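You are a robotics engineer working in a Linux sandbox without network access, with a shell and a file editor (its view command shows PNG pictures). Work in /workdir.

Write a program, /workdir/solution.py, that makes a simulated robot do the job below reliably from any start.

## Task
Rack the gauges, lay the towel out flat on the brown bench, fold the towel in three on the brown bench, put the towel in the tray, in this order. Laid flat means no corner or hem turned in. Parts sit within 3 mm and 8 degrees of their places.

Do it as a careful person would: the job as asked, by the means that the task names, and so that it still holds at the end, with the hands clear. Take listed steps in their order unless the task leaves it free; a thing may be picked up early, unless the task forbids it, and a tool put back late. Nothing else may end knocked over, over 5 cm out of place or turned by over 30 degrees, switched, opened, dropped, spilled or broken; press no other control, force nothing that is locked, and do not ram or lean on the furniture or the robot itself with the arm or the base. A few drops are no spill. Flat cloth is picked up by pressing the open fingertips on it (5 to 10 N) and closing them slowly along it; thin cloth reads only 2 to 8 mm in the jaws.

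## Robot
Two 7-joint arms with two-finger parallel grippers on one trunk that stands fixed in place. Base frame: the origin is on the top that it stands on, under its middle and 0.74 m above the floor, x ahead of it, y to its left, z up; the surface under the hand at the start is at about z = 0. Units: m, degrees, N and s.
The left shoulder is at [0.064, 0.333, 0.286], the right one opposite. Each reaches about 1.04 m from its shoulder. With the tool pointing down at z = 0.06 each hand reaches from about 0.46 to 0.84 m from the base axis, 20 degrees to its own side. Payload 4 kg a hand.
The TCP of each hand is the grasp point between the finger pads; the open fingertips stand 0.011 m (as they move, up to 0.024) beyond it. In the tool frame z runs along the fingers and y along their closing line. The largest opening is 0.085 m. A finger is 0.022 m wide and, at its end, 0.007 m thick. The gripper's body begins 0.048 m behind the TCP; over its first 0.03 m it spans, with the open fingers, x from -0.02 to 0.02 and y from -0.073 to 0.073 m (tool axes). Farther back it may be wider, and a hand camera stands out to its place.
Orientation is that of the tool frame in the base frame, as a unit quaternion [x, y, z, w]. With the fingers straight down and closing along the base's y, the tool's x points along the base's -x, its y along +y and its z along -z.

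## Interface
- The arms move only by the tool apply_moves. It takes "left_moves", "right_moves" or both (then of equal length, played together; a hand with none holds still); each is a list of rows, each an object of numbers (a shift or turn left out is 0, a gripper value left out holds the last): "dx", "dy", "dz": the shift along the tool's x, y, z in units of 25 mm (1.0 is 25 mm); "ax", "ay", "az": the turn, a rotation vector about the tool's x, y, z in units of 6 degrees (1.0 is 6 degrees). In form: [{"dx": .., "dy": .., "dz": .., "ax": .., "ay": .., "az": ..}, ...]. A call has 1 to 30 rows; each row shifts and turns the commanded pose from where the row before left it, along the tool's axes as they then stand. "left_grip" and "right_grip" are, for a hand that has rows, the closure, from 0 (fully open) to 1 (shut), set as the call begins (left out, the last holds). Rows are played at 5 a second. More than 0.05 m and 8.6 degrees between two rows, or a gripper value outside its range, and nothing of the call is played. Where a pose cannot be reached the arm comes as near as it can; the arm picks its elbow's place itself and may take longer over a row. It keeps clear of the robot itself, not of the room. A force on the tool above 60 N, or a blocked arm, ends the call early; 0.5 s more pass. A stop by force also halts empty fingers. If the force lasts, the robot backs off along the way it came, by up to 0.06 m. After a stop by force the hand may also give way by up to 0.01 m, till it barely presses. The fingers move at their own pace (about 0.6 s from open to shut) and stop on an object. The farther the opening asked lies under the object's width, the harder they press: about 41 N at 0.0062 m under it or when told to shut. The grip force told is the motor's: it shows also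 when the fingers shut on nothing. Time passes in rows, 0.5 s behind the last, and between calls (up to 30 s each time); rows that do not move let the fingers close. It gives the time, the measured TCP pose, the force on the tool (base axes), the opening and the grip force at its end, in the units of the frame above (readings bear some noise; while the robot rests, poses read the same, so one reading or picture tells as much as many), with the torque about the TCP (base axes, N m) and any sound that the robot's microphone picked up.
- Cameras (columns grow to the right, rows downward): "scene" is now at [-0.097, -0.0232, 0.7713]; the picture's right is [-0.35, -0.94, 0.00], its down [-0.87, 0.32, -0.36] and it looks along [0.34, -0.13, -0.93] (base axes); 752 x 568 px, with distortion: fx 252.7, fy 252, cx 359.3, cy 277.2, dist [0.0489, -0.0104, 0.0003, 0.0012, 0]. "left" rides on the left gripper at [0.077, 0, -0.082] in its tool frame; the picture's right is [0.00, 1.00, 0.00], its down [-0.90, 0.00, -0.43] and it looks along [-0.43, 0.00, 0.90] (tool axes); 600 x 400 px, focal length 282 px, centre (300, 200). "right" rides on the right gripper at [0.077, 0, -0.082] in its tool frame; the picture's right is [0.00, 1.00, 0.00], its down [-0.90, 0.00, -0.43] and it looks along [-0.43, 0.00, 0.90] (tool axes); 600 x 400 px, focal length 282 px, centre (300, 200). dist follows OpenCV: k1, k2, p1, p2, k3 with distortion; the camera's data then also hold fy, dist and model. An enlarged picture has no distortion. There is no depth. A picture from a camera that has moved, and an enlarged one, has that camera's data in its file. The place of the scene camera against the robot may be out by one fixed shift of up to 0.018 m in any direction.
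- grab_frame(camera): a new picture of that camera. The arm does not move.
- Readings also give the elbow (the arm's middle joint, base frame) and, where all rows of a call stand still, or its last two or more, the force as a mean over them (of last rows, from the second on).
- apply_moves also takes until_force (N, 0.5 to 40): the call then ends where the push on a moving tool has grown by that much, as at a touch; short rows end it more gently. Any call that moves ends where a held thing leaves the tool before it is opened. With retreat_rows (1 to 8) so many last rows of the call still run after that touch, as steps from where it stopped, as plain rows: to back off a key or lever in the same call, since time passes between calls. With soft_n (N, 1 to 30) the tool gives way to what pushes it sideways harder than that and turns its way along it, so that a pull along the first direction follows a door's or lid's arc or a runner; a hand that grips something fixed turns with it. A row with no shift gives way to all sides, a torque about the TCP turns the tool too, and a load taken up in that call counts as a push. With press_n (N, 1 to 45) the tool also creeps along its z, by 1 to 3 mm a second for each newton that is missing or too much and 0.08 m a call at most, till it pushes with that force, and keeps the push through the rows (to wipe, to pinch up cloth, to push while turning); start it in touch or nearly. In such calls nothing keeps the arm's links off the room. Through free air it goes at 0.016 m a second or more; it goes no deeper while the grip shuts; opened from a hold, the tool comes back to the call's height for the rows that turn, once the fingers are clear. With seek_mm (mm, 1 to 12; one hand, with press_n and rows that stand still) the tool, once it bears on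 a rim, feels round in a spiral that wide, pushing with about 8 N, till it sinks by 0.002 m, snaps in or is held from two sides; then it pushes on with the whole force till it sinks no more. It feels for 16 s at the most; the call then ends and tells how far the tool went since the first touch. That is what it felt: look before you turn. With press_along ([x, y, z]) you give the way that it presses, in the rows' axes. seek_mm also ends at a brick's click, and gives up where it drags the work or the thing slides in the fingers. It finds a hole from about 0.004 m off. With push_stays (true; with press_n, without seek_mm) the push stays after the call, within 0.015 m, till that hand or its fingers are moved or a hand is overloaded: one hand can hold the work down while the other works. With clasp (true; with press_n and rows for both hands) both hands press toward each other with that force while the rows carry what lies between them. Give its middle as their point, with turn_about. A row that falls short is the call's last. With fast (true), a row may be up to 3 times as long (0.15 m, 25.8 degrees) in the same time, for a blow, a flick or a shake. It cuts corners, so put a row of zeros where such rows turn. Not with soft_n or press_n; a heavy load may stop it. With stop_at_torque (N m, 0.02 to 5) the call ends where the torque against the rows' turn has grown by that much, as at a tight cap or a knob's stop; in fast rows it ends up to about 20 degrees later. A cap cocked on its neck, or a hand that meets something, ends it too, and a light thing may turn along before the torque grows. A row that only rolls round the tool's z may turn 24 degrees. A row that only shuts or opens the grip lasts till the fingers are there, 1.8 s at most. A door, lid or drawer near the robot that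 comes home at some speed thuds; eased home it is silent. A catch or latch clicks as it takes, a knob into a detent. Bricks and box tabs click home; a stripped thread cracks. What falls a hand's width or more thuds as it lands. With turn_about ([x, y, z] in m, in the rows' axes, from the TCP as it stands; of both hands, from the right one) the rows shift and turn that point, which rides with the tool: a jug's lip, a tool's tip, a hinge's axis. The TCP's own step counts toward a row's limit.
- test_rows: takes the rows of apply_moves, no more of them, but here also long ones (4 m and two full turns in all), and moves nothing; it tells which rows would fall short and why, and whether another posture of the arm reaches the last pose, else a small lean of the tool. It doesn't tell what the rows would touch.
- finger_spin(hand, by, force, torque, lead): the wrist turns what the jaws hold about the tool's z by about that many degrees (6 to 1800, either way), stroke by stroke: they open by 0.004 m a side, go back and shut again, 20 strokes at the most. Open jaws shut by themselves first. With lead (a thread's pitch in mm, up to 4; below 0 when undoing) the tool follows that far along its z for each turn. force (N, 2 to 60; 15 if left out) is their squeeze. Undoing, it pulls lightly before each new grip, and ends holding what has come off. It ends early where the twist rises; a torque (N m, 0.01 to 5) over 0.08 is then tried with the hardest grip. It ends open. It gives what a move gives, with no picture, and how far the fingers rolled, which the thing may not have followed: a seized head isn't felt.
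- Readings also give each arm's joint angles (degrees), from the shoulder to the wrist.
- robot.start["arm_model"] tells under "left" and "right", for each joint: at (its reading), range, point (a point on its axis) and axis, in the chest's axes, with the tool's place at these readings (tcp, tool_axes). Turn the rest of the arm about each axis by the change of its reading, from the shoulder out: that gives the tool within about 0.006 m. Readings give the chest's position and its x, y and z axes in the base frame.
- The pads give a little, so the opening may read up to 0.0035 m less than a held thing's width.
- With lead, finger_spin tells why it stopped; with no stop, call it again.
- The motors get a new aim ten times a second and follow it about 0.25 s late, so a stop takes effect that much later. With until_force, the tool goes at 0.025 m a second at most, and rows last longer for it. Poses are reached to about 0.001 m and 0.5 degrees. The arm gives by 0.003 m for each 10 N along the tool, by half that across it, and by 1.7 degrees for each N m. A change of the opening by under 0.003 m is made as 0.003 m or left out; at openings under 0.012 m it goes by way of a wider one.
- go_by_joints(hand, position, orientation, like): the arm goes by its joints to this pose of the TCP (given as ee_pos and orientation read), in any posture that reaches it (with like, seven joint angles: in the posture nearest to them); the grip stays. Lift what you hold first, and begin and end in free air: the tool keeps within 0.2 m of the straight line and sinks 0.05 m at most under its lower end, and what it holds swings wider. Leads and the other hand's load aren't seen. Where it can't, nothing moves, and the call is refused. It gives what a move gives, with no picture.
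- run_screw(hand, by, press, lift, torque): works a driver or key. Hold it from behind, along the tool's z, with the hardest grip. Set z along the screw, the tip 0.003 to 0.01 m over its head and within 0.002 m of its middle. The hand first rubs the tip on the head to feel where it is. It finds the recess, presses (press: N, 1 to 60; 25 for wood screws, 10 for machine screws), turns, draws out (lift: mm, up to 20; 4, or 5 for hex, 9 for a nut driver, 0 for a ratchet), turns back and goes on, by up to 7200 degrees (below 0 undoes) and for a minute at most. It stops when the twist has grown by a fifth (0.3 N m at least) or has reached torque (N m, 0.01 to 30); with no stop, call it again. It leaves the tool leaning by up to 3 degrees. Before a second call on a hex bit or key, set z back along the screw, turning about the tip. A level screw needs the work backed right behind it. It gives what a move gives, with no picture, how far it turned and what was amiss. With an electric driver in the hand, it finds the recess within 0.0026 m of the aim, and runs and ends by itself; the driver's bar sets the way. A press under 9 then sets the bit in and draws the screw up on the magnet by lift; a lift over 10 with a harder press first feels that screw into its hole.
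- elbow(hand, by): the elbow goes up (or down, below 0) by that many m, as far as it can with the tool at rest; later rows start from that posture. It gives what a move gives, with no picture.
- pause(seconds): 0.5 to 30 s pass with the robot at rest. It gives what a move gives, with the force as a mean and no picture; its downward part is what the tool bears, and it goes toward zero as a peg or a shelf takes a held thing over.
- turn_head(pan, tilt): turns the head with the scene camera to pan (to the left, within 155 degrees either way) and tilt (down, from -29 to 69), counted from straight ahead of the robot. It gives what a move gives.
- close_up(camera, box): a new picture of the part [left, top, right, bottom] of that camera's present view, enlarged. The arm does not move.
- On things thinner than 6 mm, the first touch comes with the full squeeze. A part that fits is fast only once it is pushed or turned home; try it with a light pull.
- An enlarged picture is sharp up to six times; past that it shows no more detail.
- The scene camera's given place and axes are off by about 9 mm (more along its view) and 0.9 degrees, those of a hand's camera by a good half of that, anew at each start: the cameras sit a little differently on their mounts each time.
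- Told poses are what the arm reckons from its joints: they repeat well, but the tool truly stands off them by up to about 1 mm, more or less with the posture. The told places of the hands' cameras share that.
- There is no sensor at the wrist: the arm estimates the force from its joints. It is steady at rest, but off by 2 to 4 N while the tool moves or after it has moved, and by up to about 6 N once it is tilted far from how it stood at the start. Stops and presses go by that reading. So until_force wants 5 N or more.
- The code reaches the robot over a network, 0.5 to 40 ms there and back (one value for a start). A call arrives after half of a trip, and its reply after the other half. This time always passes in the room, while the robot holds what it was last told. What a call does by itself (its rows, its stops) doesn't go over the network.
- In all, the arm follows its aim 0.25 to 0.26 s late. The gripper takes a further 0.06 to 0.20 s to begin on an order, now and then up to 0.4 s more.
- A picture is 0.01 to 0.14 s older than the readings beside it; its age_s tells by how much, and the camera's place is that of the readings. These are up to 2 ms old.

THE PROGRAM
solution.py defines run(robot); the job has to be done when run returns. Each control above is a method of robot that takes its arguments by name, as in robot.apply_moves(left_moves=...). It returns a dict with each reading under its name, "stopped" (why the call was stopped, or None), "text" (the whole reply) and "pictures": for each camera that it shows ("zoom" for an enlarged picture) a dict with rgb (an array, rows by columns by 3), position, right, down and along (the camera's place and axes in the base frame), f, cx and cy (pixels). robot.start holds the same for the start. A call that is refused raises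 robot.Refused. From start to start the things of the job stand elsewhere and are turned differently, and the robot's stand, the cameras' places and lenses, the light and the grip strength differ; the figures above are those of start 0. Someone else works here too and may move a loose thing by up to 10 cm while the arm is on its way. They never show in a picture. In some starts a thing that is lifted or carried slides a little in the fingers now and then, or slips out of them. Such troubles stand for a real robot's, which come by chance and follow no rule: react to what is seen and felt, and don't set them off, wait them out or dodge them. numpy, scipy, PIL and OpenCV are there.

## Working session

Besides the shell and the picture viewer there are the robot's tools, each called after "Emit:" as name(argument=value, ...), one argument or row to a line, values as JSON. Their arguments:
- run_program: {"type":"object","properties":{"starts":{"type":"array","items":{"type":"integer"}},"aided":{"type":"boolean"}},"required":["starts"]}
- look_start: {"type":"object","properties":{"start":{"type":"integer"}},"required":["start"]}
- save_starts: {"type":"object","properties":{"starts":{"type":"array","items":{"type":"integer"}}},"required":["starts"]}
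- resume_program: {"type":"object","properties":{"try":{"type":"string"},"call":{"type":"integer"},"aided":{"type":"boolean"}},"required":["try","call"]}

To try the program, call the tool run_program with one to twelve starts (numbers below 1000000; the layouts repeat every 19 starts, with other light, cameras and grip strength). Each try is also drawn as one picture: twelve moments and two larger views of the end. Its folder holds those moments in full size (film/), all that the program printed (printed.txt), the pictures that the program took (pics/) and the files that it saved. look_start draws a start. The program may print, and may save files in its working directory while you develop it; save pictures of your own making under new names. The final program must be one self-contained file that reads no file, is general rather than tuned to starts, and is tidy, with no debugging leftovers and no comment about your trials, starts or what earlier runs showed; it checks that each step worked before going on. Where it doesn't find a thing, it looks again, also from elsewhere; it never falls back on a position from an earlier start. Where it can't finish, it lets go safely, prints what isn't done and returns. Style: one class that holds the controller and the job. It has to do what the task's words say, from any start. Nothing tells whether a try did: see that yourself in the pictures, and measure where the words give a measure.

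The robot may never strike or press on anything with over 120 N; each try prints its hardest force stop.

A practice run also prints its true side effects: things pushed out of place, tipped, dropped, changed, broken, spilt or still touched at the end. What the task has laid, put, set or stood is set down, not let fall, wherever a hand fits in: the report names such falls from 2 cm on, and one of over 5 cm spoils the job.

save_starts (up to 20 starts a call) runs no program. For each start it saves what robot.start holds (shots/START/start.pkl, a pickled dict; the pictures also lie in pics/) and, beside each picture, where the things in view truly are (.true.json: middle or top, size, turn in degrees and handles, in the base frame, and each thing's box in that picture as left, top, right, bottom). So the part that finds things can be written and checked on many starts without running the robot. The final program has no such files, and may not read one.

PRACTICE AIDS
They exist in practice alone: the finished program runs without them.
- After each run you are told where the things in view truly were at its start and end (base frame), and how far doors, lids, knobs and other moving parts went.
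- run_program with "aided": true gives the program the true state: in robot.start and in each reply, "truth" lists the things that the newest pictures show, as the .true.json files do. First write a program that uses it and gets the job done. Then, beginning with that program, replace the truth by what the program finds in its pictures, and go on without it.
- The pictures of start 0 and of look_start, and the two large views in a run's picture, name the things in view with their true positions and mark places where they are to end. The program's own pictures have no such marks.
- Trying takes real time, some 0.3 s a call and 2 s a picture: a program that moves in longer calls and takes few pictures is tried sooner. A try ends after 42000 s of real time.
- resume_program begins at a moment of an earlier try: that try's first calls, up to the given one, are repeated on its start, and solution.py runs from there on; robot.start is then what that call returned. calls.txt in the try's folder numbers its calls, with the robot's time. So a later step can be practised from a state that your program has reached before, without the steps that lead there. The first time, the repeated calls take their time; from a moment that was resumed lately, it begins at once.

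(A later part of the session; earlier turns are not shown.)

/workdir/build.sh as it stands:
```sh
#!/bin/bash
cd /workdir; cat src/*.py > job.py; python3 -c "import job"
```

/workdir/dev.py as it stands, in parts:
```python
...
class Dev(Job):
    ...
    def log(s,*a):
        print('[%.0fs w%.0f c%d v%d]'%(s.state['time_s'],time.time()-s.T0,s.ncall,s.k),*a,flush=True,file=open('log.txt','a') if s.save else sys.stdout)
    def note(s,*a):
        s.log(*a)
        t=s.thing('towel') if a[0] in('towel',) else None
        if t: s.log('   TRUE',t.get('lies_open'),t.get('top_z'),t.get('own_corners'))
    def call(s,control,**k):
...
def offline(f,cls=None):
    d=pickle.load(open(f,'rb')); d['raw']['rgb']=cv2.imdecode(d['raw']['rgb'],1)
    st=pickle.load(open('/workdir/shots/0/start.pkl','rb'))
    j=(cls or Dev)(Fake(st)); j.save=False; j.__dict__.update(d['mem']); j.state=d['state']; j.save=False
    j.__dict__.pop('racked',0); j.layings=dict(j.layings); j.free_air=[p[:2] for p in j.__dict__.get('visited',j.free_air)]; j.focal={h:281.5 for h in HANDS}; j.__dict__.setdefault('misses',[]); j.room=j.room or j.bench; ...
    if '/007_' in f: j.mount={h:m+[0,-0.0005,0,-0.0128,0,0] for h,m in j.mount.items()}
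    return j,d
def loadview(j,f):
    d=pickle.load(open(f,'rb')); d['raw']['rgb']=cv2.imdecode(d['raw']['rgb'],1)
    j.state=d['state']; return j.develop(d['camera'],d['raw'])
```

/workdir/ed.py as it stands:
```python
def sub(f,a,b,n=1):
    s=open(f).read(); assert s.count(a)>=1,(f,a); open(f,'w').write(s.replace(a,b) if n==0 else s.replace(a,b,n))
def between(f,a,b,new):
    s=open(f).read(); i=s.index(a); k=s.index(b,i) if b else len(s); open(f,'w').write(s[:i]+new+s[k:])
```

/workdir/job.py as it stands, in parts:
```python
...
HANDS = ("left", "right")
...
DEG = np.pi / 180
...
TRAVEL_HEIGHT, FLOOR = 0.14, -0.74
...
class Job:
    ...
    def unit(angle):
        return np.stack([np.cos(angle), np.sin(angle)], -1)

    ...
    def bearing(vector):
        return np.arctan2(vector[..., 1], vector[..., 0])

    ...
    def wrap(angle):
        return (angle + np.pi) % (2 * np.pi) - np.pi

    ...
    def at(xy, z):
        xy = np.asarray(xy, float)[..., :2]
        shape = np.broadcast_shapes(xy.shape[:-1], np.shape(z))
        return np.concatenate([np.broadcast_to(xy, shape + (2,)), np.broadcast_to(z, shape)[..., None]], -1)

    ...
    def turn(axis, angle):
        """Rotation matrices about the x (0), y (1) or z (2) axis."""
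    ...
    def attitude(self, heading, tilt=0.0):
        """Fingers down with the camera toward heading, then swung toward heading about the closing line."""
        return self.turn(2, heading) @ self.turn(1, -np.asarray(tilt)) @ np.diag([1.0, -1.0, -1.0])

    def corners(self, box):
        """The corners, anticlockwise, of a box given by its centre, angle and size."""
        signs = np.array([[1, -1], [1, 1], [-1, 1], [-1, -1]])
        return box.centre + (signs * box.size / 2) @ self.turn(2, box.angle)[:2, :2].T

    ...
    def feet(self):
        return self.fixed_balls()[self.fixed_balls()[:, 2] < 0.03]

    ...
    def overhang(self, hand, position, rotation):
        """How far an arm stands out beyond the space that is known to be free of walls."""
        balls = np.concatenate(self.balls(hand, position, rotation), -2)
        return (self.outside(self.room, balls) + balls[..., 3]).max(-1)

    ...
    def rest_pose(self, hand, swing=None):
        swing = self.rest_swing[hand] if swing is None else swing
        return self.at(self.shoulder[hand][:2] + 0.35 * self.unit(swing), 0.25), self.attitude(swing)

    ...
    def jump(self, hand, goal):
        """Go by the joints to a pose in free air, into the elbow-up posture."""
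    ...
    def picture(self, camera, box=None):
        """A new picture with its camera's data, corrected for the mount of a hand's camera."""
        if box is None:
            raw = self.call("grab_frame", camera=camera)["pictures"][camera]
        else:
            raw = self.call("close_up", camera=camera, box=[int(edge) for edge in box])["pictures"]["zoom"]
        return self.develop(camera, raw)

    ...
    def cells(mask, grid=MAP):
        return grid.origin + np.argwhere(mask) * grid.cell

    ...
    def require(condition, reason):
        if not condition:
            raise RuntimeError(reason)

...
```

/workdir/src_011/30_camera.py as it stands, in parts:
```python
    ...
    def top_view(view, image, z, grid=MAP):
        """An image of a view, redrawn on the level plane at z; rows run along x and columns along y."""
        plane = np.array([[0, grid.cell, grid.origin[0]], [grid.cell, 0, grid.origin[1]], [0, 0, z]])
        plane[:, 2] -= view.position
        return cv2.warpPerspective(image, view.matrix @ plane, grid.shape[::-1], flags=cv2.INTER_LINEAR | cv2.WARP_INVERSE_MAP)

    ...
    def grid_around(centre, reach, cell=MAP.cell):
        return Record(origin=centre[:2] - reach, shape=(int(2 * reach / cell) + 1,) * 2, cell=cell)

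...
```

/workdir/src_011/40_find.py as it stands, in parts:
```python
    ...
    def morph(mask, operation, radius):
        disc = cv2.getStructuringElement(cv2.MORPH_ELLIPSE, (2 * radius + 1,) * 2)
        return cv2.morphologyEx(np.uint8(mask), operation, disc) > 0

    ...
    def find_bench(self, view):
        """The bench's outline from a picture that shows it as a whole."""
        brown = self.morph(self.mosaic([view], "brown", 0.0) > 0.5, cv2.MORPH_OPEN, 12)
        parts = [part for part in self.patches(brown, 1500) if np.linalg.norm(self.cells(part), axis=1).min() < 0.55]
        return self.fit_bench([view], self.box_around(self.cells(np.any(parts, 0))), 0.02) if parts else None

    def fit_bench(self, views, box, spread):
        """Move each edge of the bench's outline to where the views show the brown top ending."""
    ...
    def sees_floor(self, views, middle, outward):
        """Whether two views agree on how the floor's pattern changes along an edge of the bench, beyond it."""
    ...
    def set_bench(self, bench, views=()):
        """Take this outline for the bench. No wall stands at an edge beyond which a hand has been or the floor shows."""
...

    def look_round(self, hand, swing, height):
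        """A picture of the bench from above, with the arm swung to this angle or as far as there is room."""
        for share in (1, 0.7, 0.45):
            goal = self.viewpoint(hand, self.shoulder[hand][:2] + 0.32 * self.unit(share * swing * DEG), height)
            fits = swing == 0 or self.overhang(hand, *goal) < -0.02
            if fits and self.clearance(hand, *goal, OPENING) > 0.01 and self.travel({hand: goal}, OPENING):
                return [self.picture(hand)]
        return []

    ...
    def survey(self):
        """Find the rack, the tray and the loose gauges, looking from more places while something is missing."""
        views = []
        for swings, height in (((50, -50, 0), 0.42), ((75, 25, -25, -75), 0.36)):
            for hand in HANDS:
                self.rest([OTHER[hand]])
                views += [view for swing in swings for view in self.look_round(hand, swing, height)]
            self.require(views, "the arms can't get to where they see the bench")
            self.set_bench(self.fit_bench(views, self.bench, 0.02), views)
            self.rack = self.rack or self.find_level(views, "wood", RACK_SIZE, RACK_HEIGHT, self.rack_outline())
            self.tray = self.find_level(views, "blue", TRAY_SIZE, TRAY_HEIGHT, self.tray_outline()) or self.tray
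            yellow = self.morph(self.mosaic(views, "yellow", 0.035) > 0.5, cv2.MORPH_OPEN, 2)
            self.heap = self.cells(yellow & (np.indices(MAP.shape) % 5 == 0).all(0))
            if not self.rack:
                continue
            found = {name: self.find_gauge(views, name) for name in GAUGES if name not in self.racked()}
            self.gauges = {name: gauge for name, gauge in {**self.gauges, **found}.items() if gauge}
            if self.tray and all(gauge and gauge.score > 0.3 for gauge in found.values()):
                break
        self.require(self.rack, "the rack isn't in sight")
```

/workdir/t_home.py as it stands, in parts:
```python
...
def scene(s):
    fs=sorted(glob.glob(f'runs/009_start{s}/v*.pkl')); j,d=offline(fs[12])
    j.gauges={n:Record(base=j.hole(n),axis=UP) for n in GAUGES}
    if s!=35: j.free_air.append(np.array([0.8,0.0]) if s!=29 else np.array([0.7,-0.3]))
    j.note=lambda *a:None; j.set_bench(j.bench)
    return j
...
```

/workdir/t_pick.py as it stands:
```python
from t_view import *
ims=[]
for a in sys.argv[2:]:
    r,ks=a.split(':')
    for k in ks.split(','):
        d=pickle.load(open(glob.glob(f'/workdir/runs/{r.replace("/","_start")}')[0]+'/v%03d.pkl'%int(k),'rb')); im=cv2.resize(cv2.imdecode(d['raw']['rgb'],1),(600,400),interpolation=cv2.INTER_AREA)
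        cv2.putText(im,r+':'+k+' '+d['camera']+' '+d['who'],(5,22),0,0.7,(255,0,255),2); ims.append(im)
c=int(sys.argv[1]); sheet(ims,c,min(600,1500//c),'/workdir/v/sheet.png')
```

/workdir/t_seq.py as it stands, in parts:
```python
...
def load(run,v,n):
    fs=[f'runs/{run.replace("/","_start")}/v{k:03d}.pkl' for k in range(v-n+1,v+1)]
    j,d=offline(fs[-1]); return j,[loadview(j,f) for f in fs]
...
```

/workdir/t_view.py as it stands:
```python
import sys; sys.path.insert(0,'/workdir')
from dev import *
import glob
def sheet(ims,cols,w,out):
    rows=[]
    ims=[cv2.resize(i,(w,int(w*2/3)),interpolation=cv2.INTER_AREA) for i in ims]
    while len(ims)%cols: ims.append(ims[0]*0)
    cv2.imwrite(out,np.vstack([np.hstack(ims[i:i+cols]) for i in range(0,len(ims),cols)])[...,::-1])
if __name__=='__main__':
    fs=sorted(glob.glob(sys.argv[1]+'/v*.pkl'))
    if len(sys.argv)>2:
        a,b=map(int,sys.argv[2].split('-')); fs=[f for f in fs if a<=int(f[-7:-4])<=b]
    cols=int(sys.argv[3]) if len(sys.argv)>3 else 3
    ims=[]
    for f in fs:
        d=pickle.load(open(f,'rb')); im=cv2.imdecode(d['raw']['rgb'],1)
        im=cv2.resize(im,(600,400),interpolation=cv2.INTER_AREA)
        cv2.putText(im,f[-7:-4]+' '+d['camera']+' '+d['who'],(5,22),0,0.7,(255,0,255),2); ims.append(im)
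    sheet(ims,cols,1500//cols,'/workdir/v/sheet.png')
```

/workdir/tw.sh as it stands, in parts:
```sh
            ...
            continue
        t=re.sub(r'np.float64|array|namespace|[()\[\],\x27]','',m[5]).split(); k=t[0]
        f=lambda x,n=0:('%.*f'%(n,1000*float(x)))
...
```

```bash
cd /workdir && cat > t_room.py <<'EOF'
from dev import *
import glob
for s in (57,58,59,60,61,62,64,65,67,69,72,73):
    fs=sorted(glob.glob(f'runs/011_start{s}/v*.pkl')); j,d=offline(fs[-1])
    b,r=j.corners(j.bench),j.corners(j.room)
    print(s,s%19,'bench',b.min(0).round(2),b.max(0).round(2),'room',r.min(0).round(2),r.max(0).round(2),'tray',j.tray.centre.round(2),round(j.wrap(j.tray.angle)/DEG),j.tray_home)
EOF
python3 t_room.py; ls runs/011_start59 | grep -v "^v" ; ls runs/011_start59/film; sed -n '/def sees_floor/,/def set_bench/p' src/40_find.py; grep floor runs/011_start59/log.txt | head -12
```

```text
57 0 bench [-0.23 -0.87] [0.53 0.53] room [-0.22 -0.86] [0.52 0.52] tray [0.33 0.37] -9 [0.2585 0.1145]
58 1 bench [-0.22 -0.57] [0.52 0.83] room [-0.21 -0.56] [0.51 0.82] tray [0.19 0.55] -9 None
59 2 bench [-0.21 -0.57] [0.52 0.83] room [-0.2  -0.56] [0.51 0.82] tray [0.21 0.57] -162 None
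60 3 bench [-0.22 -0.52] [0.52 0.88] room [-0.21 -0.51] [0.72 0.87] tray [0.17 0.57] 171 None
61 4 bench [-0.22 -0.57] [0.52 0.83] room [-0.21 -0.56] [0.51 0.82] tray [0.27 0.56] 13 None
62 5 bench [-0.22 -0.57] [0.52 0.83] room [-0.21 -0.56] [0.72 0.82] tray [0.17 0.56] 13 None
64 7 bench [-0.22 -0.86] [0.53 0.53] room [-0.21 -0.85] [0.52 0.52] tray [0.3  0.35] -179 [0.2982 0.1501]
65 8 bench [-0.22 -0.57] [0.52 0.83] room [-0.21 -0.56] [0.51 0.82] tray [0.3  0.52] -166 None
67 10 bench [-0.48 -0.62] [1.   0.87] room [-0.47 -0.76] [1.14 0.86] tray [0.55 0.26] -40 None
69 12 bench [-0.23 -0.57] [0.52 0.83] room [-0.22 -0.56] [0.51 0.82] tray [0.2  0.55] 2 None
72 15 bench [-0.21 -0.51] [0.53 0.87] room [-0.2 -0.5] [0.52 0.86] tray [0.2  0.59] -170 None
73 16 bench [-0.07 -0.97] [0.68 0.42] room [-0.08 -0.96] [0.67 0.41] tray [ 0.16 -0.58] -19 None
calls.txt
film
film.png
log.txt
pics
printed.txt
solution.py
00_0s.png
01_28s.png
02_48s.png
03_78s.png
04_104s.png
05_144s.png
06_181s.png
07_229s.png
08_292s.png
09_383s.png
10_480s.png
11_574s.png
    def sees_floor(self, views, middle, outward):
        """Whether two views agree on how the floor's pattern changes along an edge of the bench, beyond it."""
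        grid, patterns = self.grid_around(middle + 0.6 * outward, 1.2, 0.008), []
        floor = self.at(self.cells(np.ones(grid.shape), grid), FLOOR).reshape(*grid.shape, 3)
        for view in views:
            passing = floor + (view.position - floor) * FLOOR / (FLOOR - view.position[2])
            beyond = ((passing[..., :2] - middle) @ outward > 0.02) & (self.top_view(view, view.free, FLOOR, grid) > 0)
            grey = self.top_view(view, view.log.mean(-1), FLOOR, grid)
            slopes = np.gradient(cv2.GaussianBlur(grey, (0, 0), 2) - cv2.GaussianBlur(grey, (0, 0), 6))
            detail = np.tanh(300 * (slopes[0] * outward[1] - slopes[1] * outward[0]))
            patterns.append((view.position, self.morph(beyond, cv2.MORPH_ERODE, 8), detail))
        likeness = [(np.corrcoef(a[2][both], b[2][both])[0, 1], both.sum()) for a, b in combinations(patterns, 2)
                    if (both := a[1] & b[1]).sum() > 1500 and np.linalg.norm(a[0] - b[0]) > 0.15]
        self.note("floor", outward, np.round(sorted(likeness)[::-1][:3], 2).tolist())
        return any(value > max(0.25, 30 / np.sqrt(count)) for value, count in likeness)

    def set_bench(self, bench, views=()):
[29s w63 c12 v7] floor [-0.0007 -1.    ] []
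[29s w63 c12 v7] floor [ 1.     -0.0007] [[-0.01, 5184.0]]
[29s w63 c12 v7] floor [0.0007 1.    ] []
[29s w63 c12 v7] floor [-1.      0.0007] []
[59s w128 c25 v12] floor [-0.0016 -1.    ] []
[59s w128 c25 v12] floor [ 1.     -0.0016] []
[59s w128 c25 v12] floor [0.0016 1.    ] []
[59s w128 c25 v12] floor [-1.      0.0016] []
```

```bash
cd /workdir && python3 - <<'EOF'
import cv2,numpy as np,glob
ims=[]
for s in (0,2,3,10,16,8):
    f=glob.glob(f'shots/{s}/pics/*scene.png')[0]; im=cv2.imread(f); im=cv2.resize(im,(500,378)); cv2.putText(im,str(s),(5,25),0,0.9,(255,0,255),2); ims.append(im)
cv2.imwrite('v/sheet.png',np.vstack([np.hstack(ims[:3]),np.hstack(ims[3:])]))
EOF
cat > t_pick2.py <<'EOF'
EOF
python3 t_pick.py 3 011/59:3,4,5,6,8,9 && cp v/sheet.png v/sheet2.png; python3 - <<'EOF'
import cv2,numpy as np,glob
ims=[]
for s in (0,2,3,10,16,8):
    f=glob.glob(f'/workdir/shots/{s}/pics/*scene.png')[0]; im=cv2.imread(f); im=cv2.resize(im,(500,378)); cv2.putText(im,str(s),(5,25),0,0.9,(255,0,255),2); ims.append(im)
a=np.vstack([np.hstack(ims[:3]),np.hstack(ims[3:])]); b=cv2.imread('/workdir/v/sheet2.png'); cv2.imwrite('/workdir/v/sheet.png',np.vstack([a,cv2.resize(b,(1500,int(b.shape[0]*1500/b.shape[1])))]))
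EOF
```

```text
(no output)
```

View /workdir/v/sheet.png

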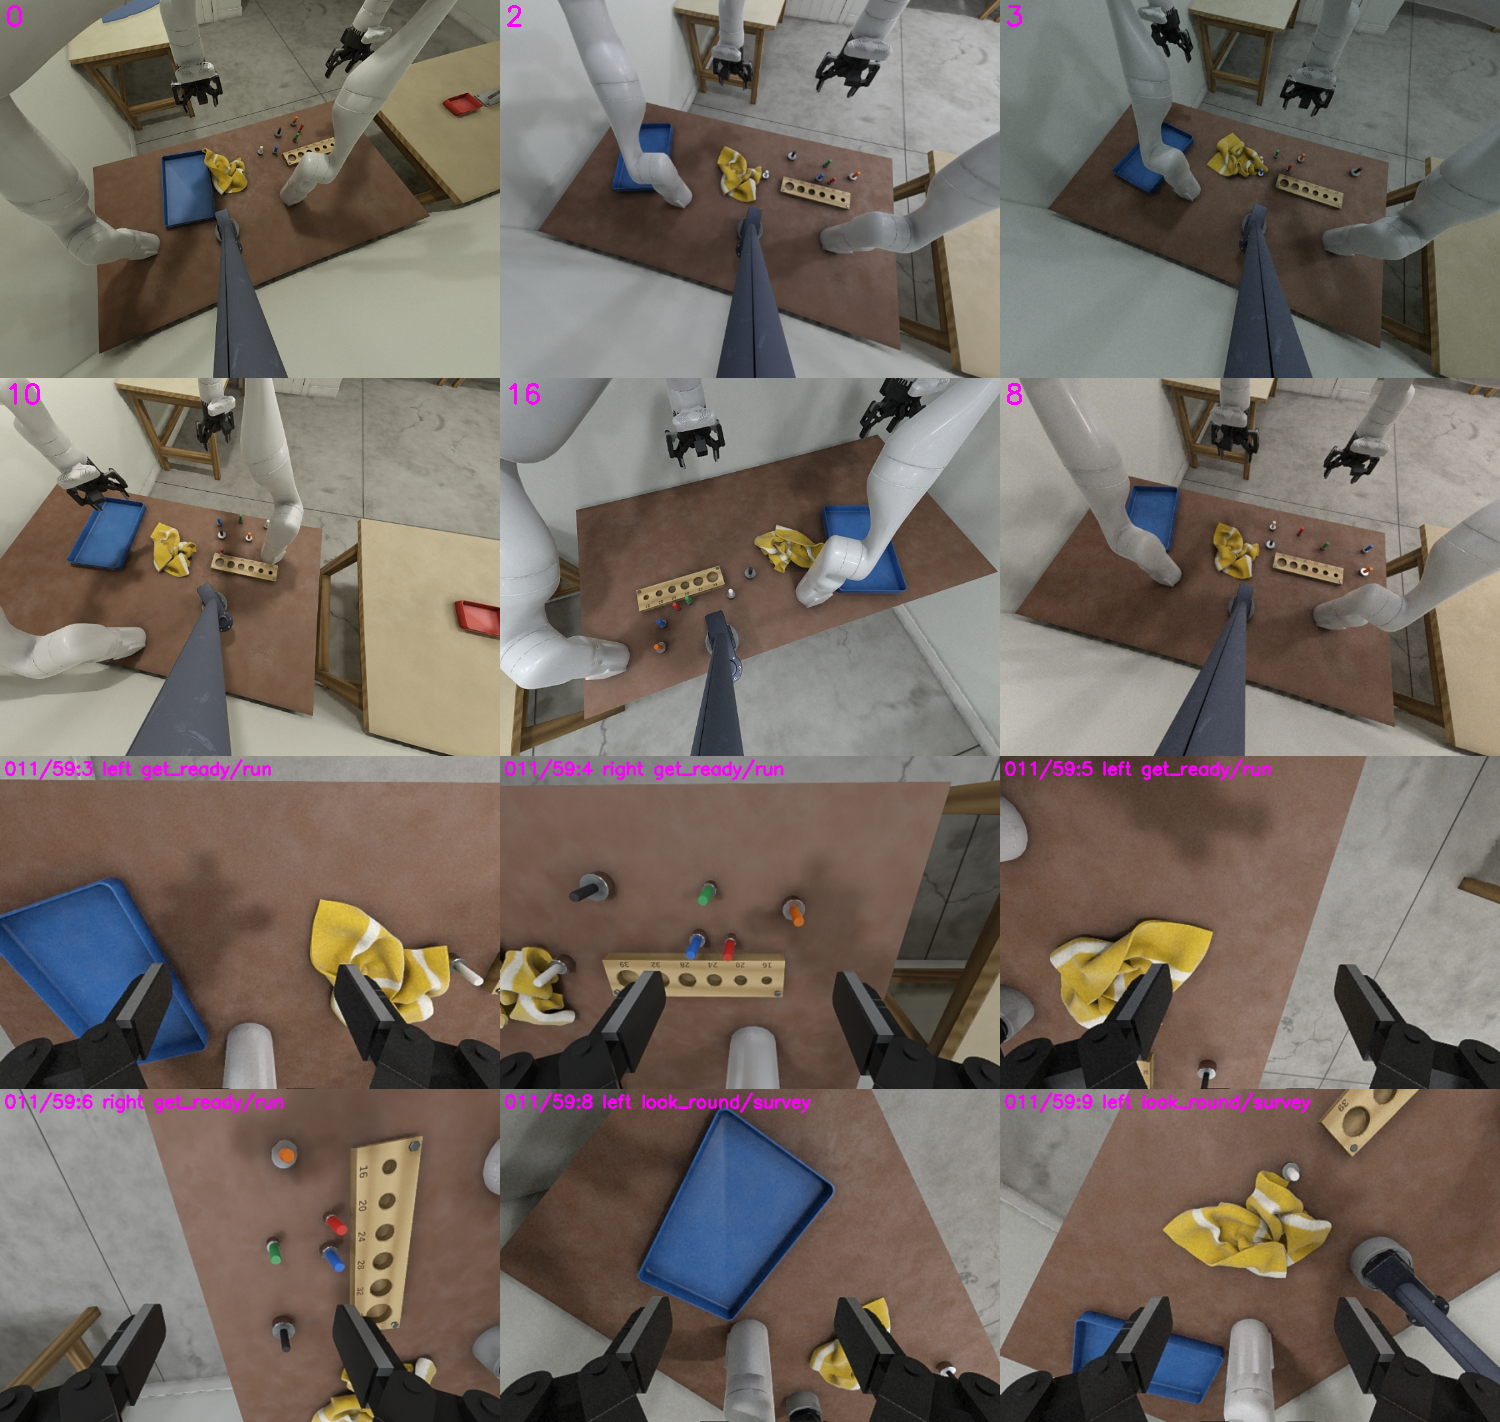

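```bash
cd /workdir && grep -h "floor \[ *\(1\.\|0\.99\)" runs/011_start*/log.txt | cut -c1-110 | head -24; cat > t_floor3.py <<'EOF'
from dev import *
ims=[]
for s in (59,57,62,73):
    j,d=offline(f'runs/011_start{s}/v013.pkl'); V=[loadview(j,f'runs/011_start{s}/v{k:03d}.pkl') for k in (5,6,7,8,9,10)]
    g=j.grid_around(np.array([1.1,0.1]),1.2,0.008); row=[]
    for v in V:
        im=j.top_view(v,v.log.mean(-1),FLOOR,g); m=j.top_view(v,v.free,FLOOR,g)>0
        d=cv2.GaussianBlur(im,(0,0),1)-cv2.GaussianBlur(im,(0,0),10)
        row.append(cv2.resize(np.uint8(np.clip(128+900*d,0,255)*m)[::-1,::-1],(250,250)))
    ims.append(np.hstack(row))
cv2.imwrite('v/sheet.png',np.vstack(ims))
EOF
python3 t_floor3.py; sed -n '/def viewpoint/,/^$/p;/def develop/,/^$/p' src/30_camera.py
```

```text
[28s w64 c12 v7] floor [ 1.     -0.0019] [[0.32, 5778.0]]
[60s w135 c26 v12] floor [ 1.     -0.0097] []
[30s w67 c12 v7] floor [ 1.     -0.0006] [[0.18, 5913.0]]
[59s w129 c25 v12] floor [ 1.    -0.002] []
[29s w63 c12 v7] floor [ 1.     -0.0007] [[-0.01, 5184.0]]
[59s w128 c25 v12] floor [ 1.     -0.0016] []
[29s w65 c12 v7] floor [ 1.     -0.0002] [[0.46, 4470.0]]
[58s w128 c24 v12] floor [1.     0.0004] []
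[30s w66 c12 v7] floor [1.     0.0021] [[0.25, 4834.0]]
[60s w128 c25 v12] floor [1.     0.0026] []
[147s w359 c81 v27] floor [1.     0.0024] []
[266s w644 c157 v48] floor [1.     0.0013] []
[30s w63 c12 v7] floor [1.     0.0009] [[0.45, 4684.0]]
[60s w130 c24 v12] floor [1.     0.0003] []
[147s w355 c76 v27] floor [1.     0.0002] []
[29s w64 c12 v7] floor [ 1.     -0.0025] [[0.11, 6098.0]]
[61s w132 c26 v12] floor [1.     0.0028] []
[30s w70 c12 v7] floor [ 1.     -0.0032] [[0.36, 6397.0]]
[61s w134 c26 v12] floor [ 1.     -0.0035] []
[30s w85 c12 v7] floor [ 1.     -0.0026] [[0.11, 4880.0]]
[59s w164 c25 v12] floor [ 1.     -0.0029] []
[30s w67 c12 v7] floor [ 1.     -0.0008] [[-0.03, 5524.0]]
[59s w135 c25 v12] floor [ 1.     -0.0008] []
[28s w85 c12 v7] floor [1.     0.0031] [[-0.02, 1613.0]]
    def develop(self, camera, raw):
        rgb, axes = raw["rgb"], np.array([raw["right"], raw["down"], raw["along"]])
        lens = np.array([[raw["f"], 0, raw["cx"] - 0.5], [0, raw.get("fy", raw["f"]), raw["cy"] - 0.5], [0, 0, 1]])
        if "dist" in raw:
            rgb = cv2.undistort(rgb, lens, np.array(raw["dist"], float))
        mount = self.mount.get(camera, np.zeros(6))
        position = raw["position"] + mount[:3] @ axes
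        matrix = lens @ Rotation.from_rotvec(mount[3:]).as_matrix().T @ axes
        view = Record(camera=camera, rgb=rgb, position=position, matrix=matrix, focal=raw["f"],
                      log=np.log(rgb.astype(np.float32) + 12), colours={}, blurred={})
        view.free = self.free_of_robot(view)
        view.hsv = cv2.cvtColor(cv2.GaussianBlur(rgb.astype(np.float32) / 255, (0, 0), 0.7), cv2.COLOR_RGB2HSV)
        hue, saturation, value = np.moveaxis(view.hsv, -1, 0)
        hue[hue > 300] -= 360
        brown = (np.abs(hue - 22) < 9) & (np.abs(saturation - 0.38) < 0.2) & (view.free > 0)
        value /= np.percentile(value[brown], 65) if brown.mean() > 0.03 else 0.45
        return view

    def viewpoint(self, hand, target, height):
        """A pose from which the hand's camera, about so high up, has the target well clear of the fingers."""
        offset = target[:2] - self.shoulder[hand][:2]
        swing = self.bearing(offset)
        distance = np.linalg.norm(offset)
        radii = np.arange(0.25, 0.75, 0.02)
        tilts = np.arctan2(distance - radii, height) + 14 * DEG
        rotations = self.attitude(np.full(len(radii), swing), tilts)
        positions = self.at(self.shoulder[hand][:2] + radii[:, None] * self.unit(swing), height) - rotations @ CAMERA_PLACE
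        cost = (np.abs(radii - distance) + 5 * np.maximum(0, 7 * DEG - self.slack(hand, positions, rotations))
                + 20 * np.maximum(0, 0.03 - self.clearance(hand, positions, rotations, OPENING))
                + 20 * np.maximum(0, self.overhang(hand, positions, rotations)))
        return positions[cost.argmin()], rotations[cost.argmin()]
```

View /workdir/v/sheet.png

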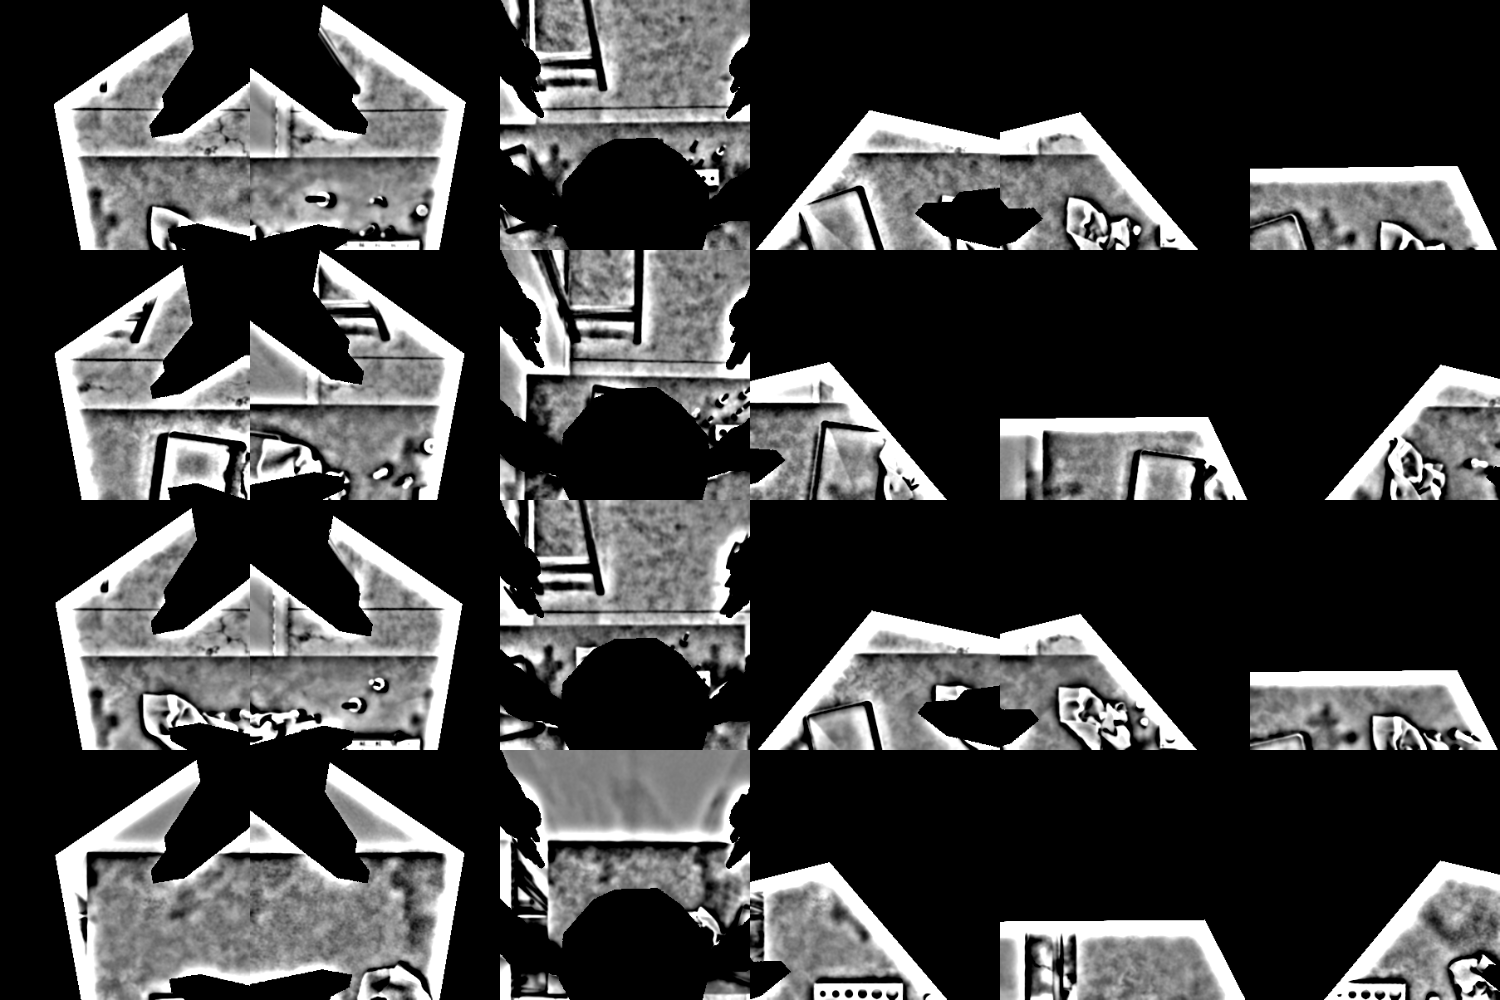

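```bash
cd /workdir && python3 - <<'EOF'
from ed import *
F='src/40_find.py'
between(F,'        likeness = [(np.corrcoef','    def set_bench','''        likeness = [(max(np.corrcoef(a[2][both], np.roll(b[2], shift, (0, 1))[both])[0, 1]
                         for shift in product(range(-6, 7), repeat=2)), both.sum()) for a, b in combinations(patterns, 2)
                    if (both := a[1] & b[1]).sum() > 1500 and np.linalg.norm(a[0] - b[0]) > 0.15]
        self.note("floor", outward, np.round(sorted(likeness)[::-1][:3], 2).tolist())
        return any(value > max(0.33, 27 / np.sqrt(count)) for value, count in likeness)

''')
EOF
./build.sh; cat > t_floor4.py <<'EOF'
from dev import *
import glob
for r in sorted(glob.glob('runs/011_start*'))+sorted(glob.glob('runs/010_start*')):
    fs=sorted(glob.glob(r+'/v*.pkl'))[:16]; W=[pickle.load(open(f,'rb')) for f in fs]
    j,d=offline(fs[-1]); L=[]; j.note=lambda *a:L.append(a); out=[]
    for who in ('get_ready','look_round'):
        V=[loadview(j,f) for f,w in zip(fs,W) if w['who'].startswith(who) and w['camera']!='scene']; L.clear(); j.set_bench(j.bench,V)
        out.append(' '.join('%d:%s'%(round(j.bearing(l[1])/DEG),','.join('%.2f/%d'%(a,b/1000) for a,b in l[2][:2])) for l in L if l[2]))
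    print(r[5:],int(r.split('start')[1])%19,' | '.join(out))
EOF
python3 t_floor4.py
```

```text
011_start57 0 -1:0.41/5 | 89:0.00/1
011_start58 1 0:0.64/5 | 
011_start59 2 0:0.58/5 | 
011_start60 3 0:0.53/4 | -90:0.19/2
011_start61 4 0:0.59/4 | 
011_start62 5 0:0.56/4 | -90:0.14/1
011_start64 7 0:0.42/5 | 90:-0.05/1
011_start65 8 0:0.65/6 | 
011_start67 10  | -135:0.11/2 135:0.18/3,0.15/4
011_start69 12 0:0.57/4 | 
011_start72 15 0:0.65/5 | -90:0.28/1
011_start73 16 0:0.01/1 | 90:0.11/3 180:0.52/1,0.51/2
010_start38 0 0:0.68/16 | 90:-0.02/1
010_start39 1 0:0.78/16 | 
010_start40 2 0:0.78/17 | -90:0.16/1
010_start41 3 0:0.68/16 | -90:0.12/2
010_start42 4 0:0.70/17 | -90:0.14/3
010_start43 5 0:0.77/17 | 
010_start44 6 0:0.71/17 | 90:0.11/1
010_start46 8 0:0.76/16 | 
010_start48 10  | -134:0.14/1 136:0.40/3,0.24/3
010_start49 11 0:0.75/17 | 
010_start50 12 0:0.75/17 | 
010_start54 16 0:0.17/4 | 90:0.14/4 180:0.51/2,0.38/1
```

```bash
cd /workdir && sed -n '/def get_ready/,/def survey/p' src_010/40_find.py; sed -n '/def fit_bench/,/def sees_floor/p' src/40_find.py | head -60
```

```text
    def get_ready(self):
        """Bring the hands round, check their cameras and find the bench."""
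        for hand in HANDS * 2:
            if hand not in self.mount and self.jump(hand, self.rest_pose(hand)):
                self.calibrate(hand)
        self.require(len(self.mount) == 2, "a hand can't be brought over the bench")
        views = [self.picture(hand) for hand in HANDS]
        for hand in HANDS:
            self.jump(hand, (self.aim[hand][0], self.attitude(0.0, 35 * DEG)))
            views.append(self.picture(hand))
        for pan in (0, -40, 40):
            self.call("turn_head", pan=pan, tilt=69)
            if bench := self.find_bench(self.picture("scene")):
                return self.set_bench(self.fit_bench(views, bench, 0.025), views)
        self.require(False, "the bench isn't in sight")

    def survey(self):
    def fit_bench(self, views, box, spread):
        """Move each edge of the bench's outline to where the views show the brown top ending."""
        sides = self.rectangle(np.array([2.0, 2.0]), 0.0, count=40)

        def outline(trials):
            low, high = (-box.size / 2 + trials[:, :2])[:, None, None], (box.size / 2 + trials[:, 2:4])[:, None, None]
            local = self.at(low + (high - low) * (sides[..., :2] + 1) / 2, 0.0)
            return local @ np.swapaxes(self.turn(2, box.angle + trials[:, 4:]), -1, -2) + self.at(box.centre, 0.0)

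        views = [Record(**{**vars(view), "log": 0.3 * np.dstack([self.colour(view, "brown"), view.log]), "blurred": {}})
                 for view in views]
        fit, _ = self.fit_outline(views, outline, np.zeros(5), [spread] * 4 + [0.015], 0.015)
        return self.box_around(outline(fit[None]).reshape(-1, 3)[:, :2])

    def find_level(self, views, colour, size, z, strokes):
        """The box of a coloured thing of known size and outline, which may be turned end for end."""
        share = self.mosaic(views, colour, z)
        mask = self.morph(self.morph(share > 0.4, cv2.MORPH_OPEN, 1), cv2.MORPH_CLOSE, 4)
        fits = []
        for part in self.patches(mask & self.on_bench(), 0.2 * size.prod() / MAP.cell ** 2)[:3]:
            box = self.box_around(self.cells(part))
            near = self.best_views(views, self.at(self.cells(part)[::50], z))
            spread = [0.004 + np.abs(box.size - size).max() / 3] * 2 + [0.04]
            for angle in (box.angle, box.angle + np.pi):
                fits.append(self.fit_outline(near, lambda trials: self.laid(strokes, trials), [*box.centre, angle],
                                             spread, 0.005))
        if fits:
            fit, score = max(fits, key=lambda fit: fit[1])
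            return Record(centre=fit[:2], angle=fit[2], size=size, score=score)

    def on_bench(self, grid=MAP):
        corners = (self.corners(self.bench) - grid.origin)[:, ::-1] / grid.cell
        return cv2.fillConvexPoly(np.zeros(grid.shape, np.uint8), np.int32(corners), 1) > 0

    def free_space(self, points):
        """How far points lie from the bench's edge and from the rack, the tray and the robot's feet."""
        gaps = [self.outside(box, points) for box in (self.rack, self.tray) if box] + [-self.outside(self.bench, points)]
        return np.min(gaps + [np.linalg.norm(points[..., :2] - foot[:2], axis=-1) - foot[3] for foot in self.feet()], 0)

    def rack_outline(self):
        holes = [self.ring([HOLES[name], HOLE_LINE, RACK_HEIGHT], size / 2 + HOLE_RIM) for name, size in GAUGES.items()]
        return np.concatenate([self.rectangle(RACK_SIZE, RACK_HEIGHT), *holes])

    def tray_outline(self):
        return self.rectangle(TRAY_SIZE, TRAY_HEIGHT, 0.015, 24)

    def sample(self, view, image, points):
        pixels = np.float32(self.pixels(view, points))
        return cv2.remap(image, np.atleast_3d(pixels).reshape(len(pixels), -1, 2), None, cv2.INTER_LINEAR).reshape(pixels.shape[:-1])

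    def best_views(self, views, points, count=3):
        """Up to count of the views that show the most of these points."""
        shares = np.array([self.sample(view, view.free, points).mean() for view in views])
        return [views[index] for index in np.argsort(-shares)[:count] if shares[index] >= 0.5 * shares.max()]

    def gauge_outline(self, name, base, axis, view, held=False):
        """Strokes along the edges that a view shows of gauges with their plugs' ends at base."""
        across = np.cross(axis, view.position - base)
        across /= np.linalg.norm(across, axis=-1, keepdims=True)
        frame = np.stack(np.broadcast_arrays(across, np.cross(across, axis), axis), -2)
```

```bash
cd /workdir && python3 - <<'EOF'
from ed import *
F='src/40_find.py'
between(F,'    def sees_floor','    def look_round','''    def sees_floor(self, views, edge, outward):
        """Whether two views agree on how the floor's pattern changes along an edge of the bench, beyond it."""
        grid, masks, patterns = self.grid_around(edge + 0.6 * outward, 1.2, 0.008), [], []
        floor = self.at(self.cells(np.ones(grid.shape), grid), FLOOR).reshape(*grid.shape, 3)
        for view in views:
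            passing = floor + (view.position - floor) * FLOOR / (FLOOR - view.position[2])
            beyond = ((passing[..., :2] - edge) @ outward > 0.02) & (self.top_view(view, view.free, FLOOR, grid) > 0)
            grey = self.top_view(view, view.log.mean(-1), FLOOR, grid)
            slopes = np.gradient(cv2.GaussianBlur(grey, (0, 0), 2) - cv2.GaussianBlur(grey, (0, 0), 6))
            masks.append(self.morph(beyond, cv2.MORPH_ERODE, 8))
            patterns.append(np.tanh(300 * (slopes[0] * outward[1] - slopes[1] * outward[0])))
        both = masks[0] & masks[1]
        likeness = both.sum() > 3000 and max(np.corrcoef(patterns[0][both], np.roll(patterns[1], shift, (0, 1))[both])[0, 1]
                                             for shift in product(range(-6, 7), repeat=2))
        self.note("floor", outward, both.sum(), likeness)
        return likeness > 0.42

    def set_bench(self, bench):
        """Take this outline for the bench. A wall may stand at each edge, unless there is known to be free air beyond it."""
        self.bench, axes = bench, self.turn(2, bench.angle)[:2, :2]
        reach = np.tile(bench.size / 2, (2, 1))
        for side, axis in product((0, 1), (0, 1)):
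            outward = (2 * side - 1) * axes[:, axis]
            middle = bench.centre + reach[side, axis] * outward
            reach[side, axis] += max(0.2 if ((np.array(self.free_air) - middle) @ outward).max() > 0.06 else -0.01,
                                     ((self.feet()[:, :2] - middle) @ outward).max() + 0.08)
        self.room = Record(centre=bench.centre + axes @ (reach[1] - reach[0]) / 2, angle=bench.angle, size=reach.sum(0))
        for hand in HANDS:
            swings = np.sign(self.shoulder[hand][1]) * np.array([35, 24, 12]) * DEG
            self.rest_swing[hand] = next((swing for swing in swings
                                          if self.overhang(hand, *self.rest_pose(hand, swing)) < -0.05), 0.0)

''')
between(F,'        views = [self.picture(hand) for hand in HANDS]\n        for hand in HANDS:\n            self.jump','    def survey','''        views, bench = [], None
        for heading, tilt in ((0, 0), (100, 0), (0, 35)):
            for hand in HANDS:
                self.jump(hand, (self.aim[hand][0], self.attitude(np.sign(self.shoulder[hand][1]) * heading * DEG, tilt * DEG)))
                views.append(self.picture(hand))
        for pan in (0, -40, 40):
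            if not bench:
                self.call("turn_head", pan=pan, tilt=69)
                bench = self.find_bench(self.picture("scene"))
        self.require(bench, "the bench isn't in sight")
        bench = self.fit_bench(views, bench, 0.025)
        outward = self.unit(self.wrap(4 * bench.angle) / 4)
        edge = outward * (self.corners(bench) @ outward).max()
        if self.sees_floor(views[-2:], edge, outward):
            self.free_air.append(edge + 0.2 * outward)
        self.set_bench(bench)

''')
sub(F,"self.set_bench(self.fit_bench(views, self.bench, 0.02), views)","self.set_bench(self.fit_bench(views, self.bench, 0.02))")
sub('dev.py',"    if '/007_' in f:","    if ('/011_' in f or '/010_' in f) and j.bench and int(f.split('start')[1].split('/')[0])%19 not in (10,16): j.free_air.append(np.array([0.75,0.])); j.set_bench(j.bench)\n    if '/007_' in f:")
EOF
./build.sh; cat > t_floor4.py <<'EOF'
from dev import *
import glob
for r in sorted(glob.glob('runs/010_start*')):
    fs=sorted(glob.glob(r+'/v*.pkl'))[:16]
    j,d=offline(fs[-1]); V=[loadview(j,f) for f in fs[4:6]]; b=j.bench
    o=j.unit(j.wrap(4*b.angle)/4); print(r,j.sees_floor(V,o*(j.corners(b)@o).max(),o))
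EOF
python3 t_floor4.py | paste - - | cut -c20-150;  python3 t_chk3.py 011/59 48 1 2>&1 | sed 's/np.float64//g; s/array//g';python3 t_chk3.py 011/65 48 1 2>&1 | sed 's/np.float64//g; s/array//g'
```

```text
or [1.     0.0055] 16717 0.6820911009921353	runs/010_start38 True
or [1.    0.003] 16491 0.7796029568297179	runs/010_start39 True
or [1.     0.0043] 17725 0.7813265633095149	runs/010_start40 True
or [ 1.     -0.0051] 16859 0.6736748615163503	runs/010_start41 True
or [ 1.     -0.0011] 17738 0.7016995822601886	runs/010_start42 True
or [1.     0.0022] 17404 0.773319591556417	runs/010_start43 True
or [1.     0.0018] 17656 0.7060623715059079	runs/010_start44 True
or [1.     0.0019] 16781 0.7594181274557137	runs/010_start46 True
or [ 0.7152 -0.699 ] 1015 False	runs/010_start48 False
or [ 1.     -0.0051] 17979 0.7593338691488329	runs/010_start49 True
or [ 1.     -0.0022] 17432 0.7451733349105709	runs/010_start50 True
or [ 1.     -0.0016] 4168 0.14136896452823142	runs/010_start54 False
[(([0.31, 0.16]), 90, (1.1)), (([0.35, 0.16]), 90, (1.4)), (([0.3 , 0.16]), -105, (2.3)), (([0.31, 0.2 ]), 90, (2.4)), (([0.28, 0.17]), 90, (3.2)), (([0.25, 0.1 ]), 150, (6.9))]
options [(([0.35, 0.16]), -90, 0.08, (1.4), (4.5), 'r'), (([0.35, 0.16]), 90, 0.08, (1.4), (5.3), 'r'), (([0.31, 0.16]), -90, 0.08, (1.1), (6.0), 'r'), (([0.35, 0.16]), 90, 0.035, (3.4), (6.2), 'l'), (([0.35, 0.16]), -90, 0.035, (3.4), (6.3), 'r'), (([0.3 , 0.16]), -105, 0.035, (4.3), (7.3), 'r'), (([0.3 , 0.16]), 75, 0.08, (2.3), (7.5), 'r'), (([0.31, 0.16]), -90, 0.035, (3.1), (7.6), 'r')]
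1.0090632225645475 0.28 (([0.35 , 0.162]), (89.9058609008789), (3.3768320291933493), (7.638026561985572))
   left turn 90 cost 0.7 from [0.47 0.33 0.03] via [ 0.46 -0.09  0.5 ]
      clear   53   28   90   93   46   41   61   41   38   33   35
      slack   40   32   11   12   23   22   20   14   24   19   17
       obst  152  216  472  507  467  464  421  389  332  182  142
       over -118 -118 -142 -147 -176 -181 -181 -181 -151 -151 -151
       tilt   14   14    0   17   22   22   22   22    0    0    0
   right turn 68 cost 3.6 from [0.25 0.22 0.03] via [ 0.24 -0.1   0.49]
      clear   49   28   90   93   46   41   65   41   38   33   35
      slack   41   44   17    5    0    0    4    6   31   41   27
       obst  182  240  442  429  404  404  359  312  266  134   93
       over -230 -222 -195 -181 -178 -179 -177 -182 -210 -233 -236
       tilt    0    0   17   22   14   14   47   14    0   14   14
[(([0.36, 0.15]), 90, (2.1)), (([0.33, 0.15]), 90, (2.3)), (([0.29, 0.14]), 90, (2.7))]
options [(([0.36, 0.15]), 90, 0.08, (2.1), (5.6), 'r'), (([0.36, 0.15]), 90, 0.035, (4.1), (6.4), 'l'), (([0.36, 0.15]), -90, 0.08, (2.1), (7.0), 'r'), (([0.36, 0.15]), -90, 0.035, (4.1), (7.7), 'r'), (([0.33, 0.15]), -90, 0.08, (2.3), (7.9), 'r'), (([0.33, 0.15]), -90, 0.035, (4.3), (9.0), 'r'), (([0.25, 0.19]), -150, 0.08, (18.3), (20.6), 'l'), (([0.25, 0.15]), -150, 0.08, (17.5), (21.1), 'r')]
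0.4888578292226069 0.28 (([0.362, 0.15 ]), (269.80155181884766), (2.144529251176349), (7.041814275404468))
   right turn 0 cost 3.9 from [ 0.22 -0.    0.03] via [0.25 0.43 0.49]
      clear   73   49   93   44   39   42   43   29   41   61   56
      slack   33   26    7   22   13   12   27   33   35   40   32
       obst   66  132  408  456  439  439  389  341  255   92   50
       over -218 -204 -182 -199 -219 -219 -216 -211 -212 -217 -216
       tilt   14   14   14   29   45   45   45   29    0   14   14
   left turn 90 cost 0.9 from [ 0.46 -0.    0.03] via [0.47 0.45 0.49]
      clear   73   49   93   44   39   42   43   29   41   61   56
      slack   31   35   15    3    7    6   11   14   32   34   36
       obst  173  233  470  466  436  436  388  345  288  204  180
       over -155 -155 -153 -175 -166 -171 -167 -137 -108 -137 -137
       tilt    0    0   17   14   14   14   22    0   22    0    0
```

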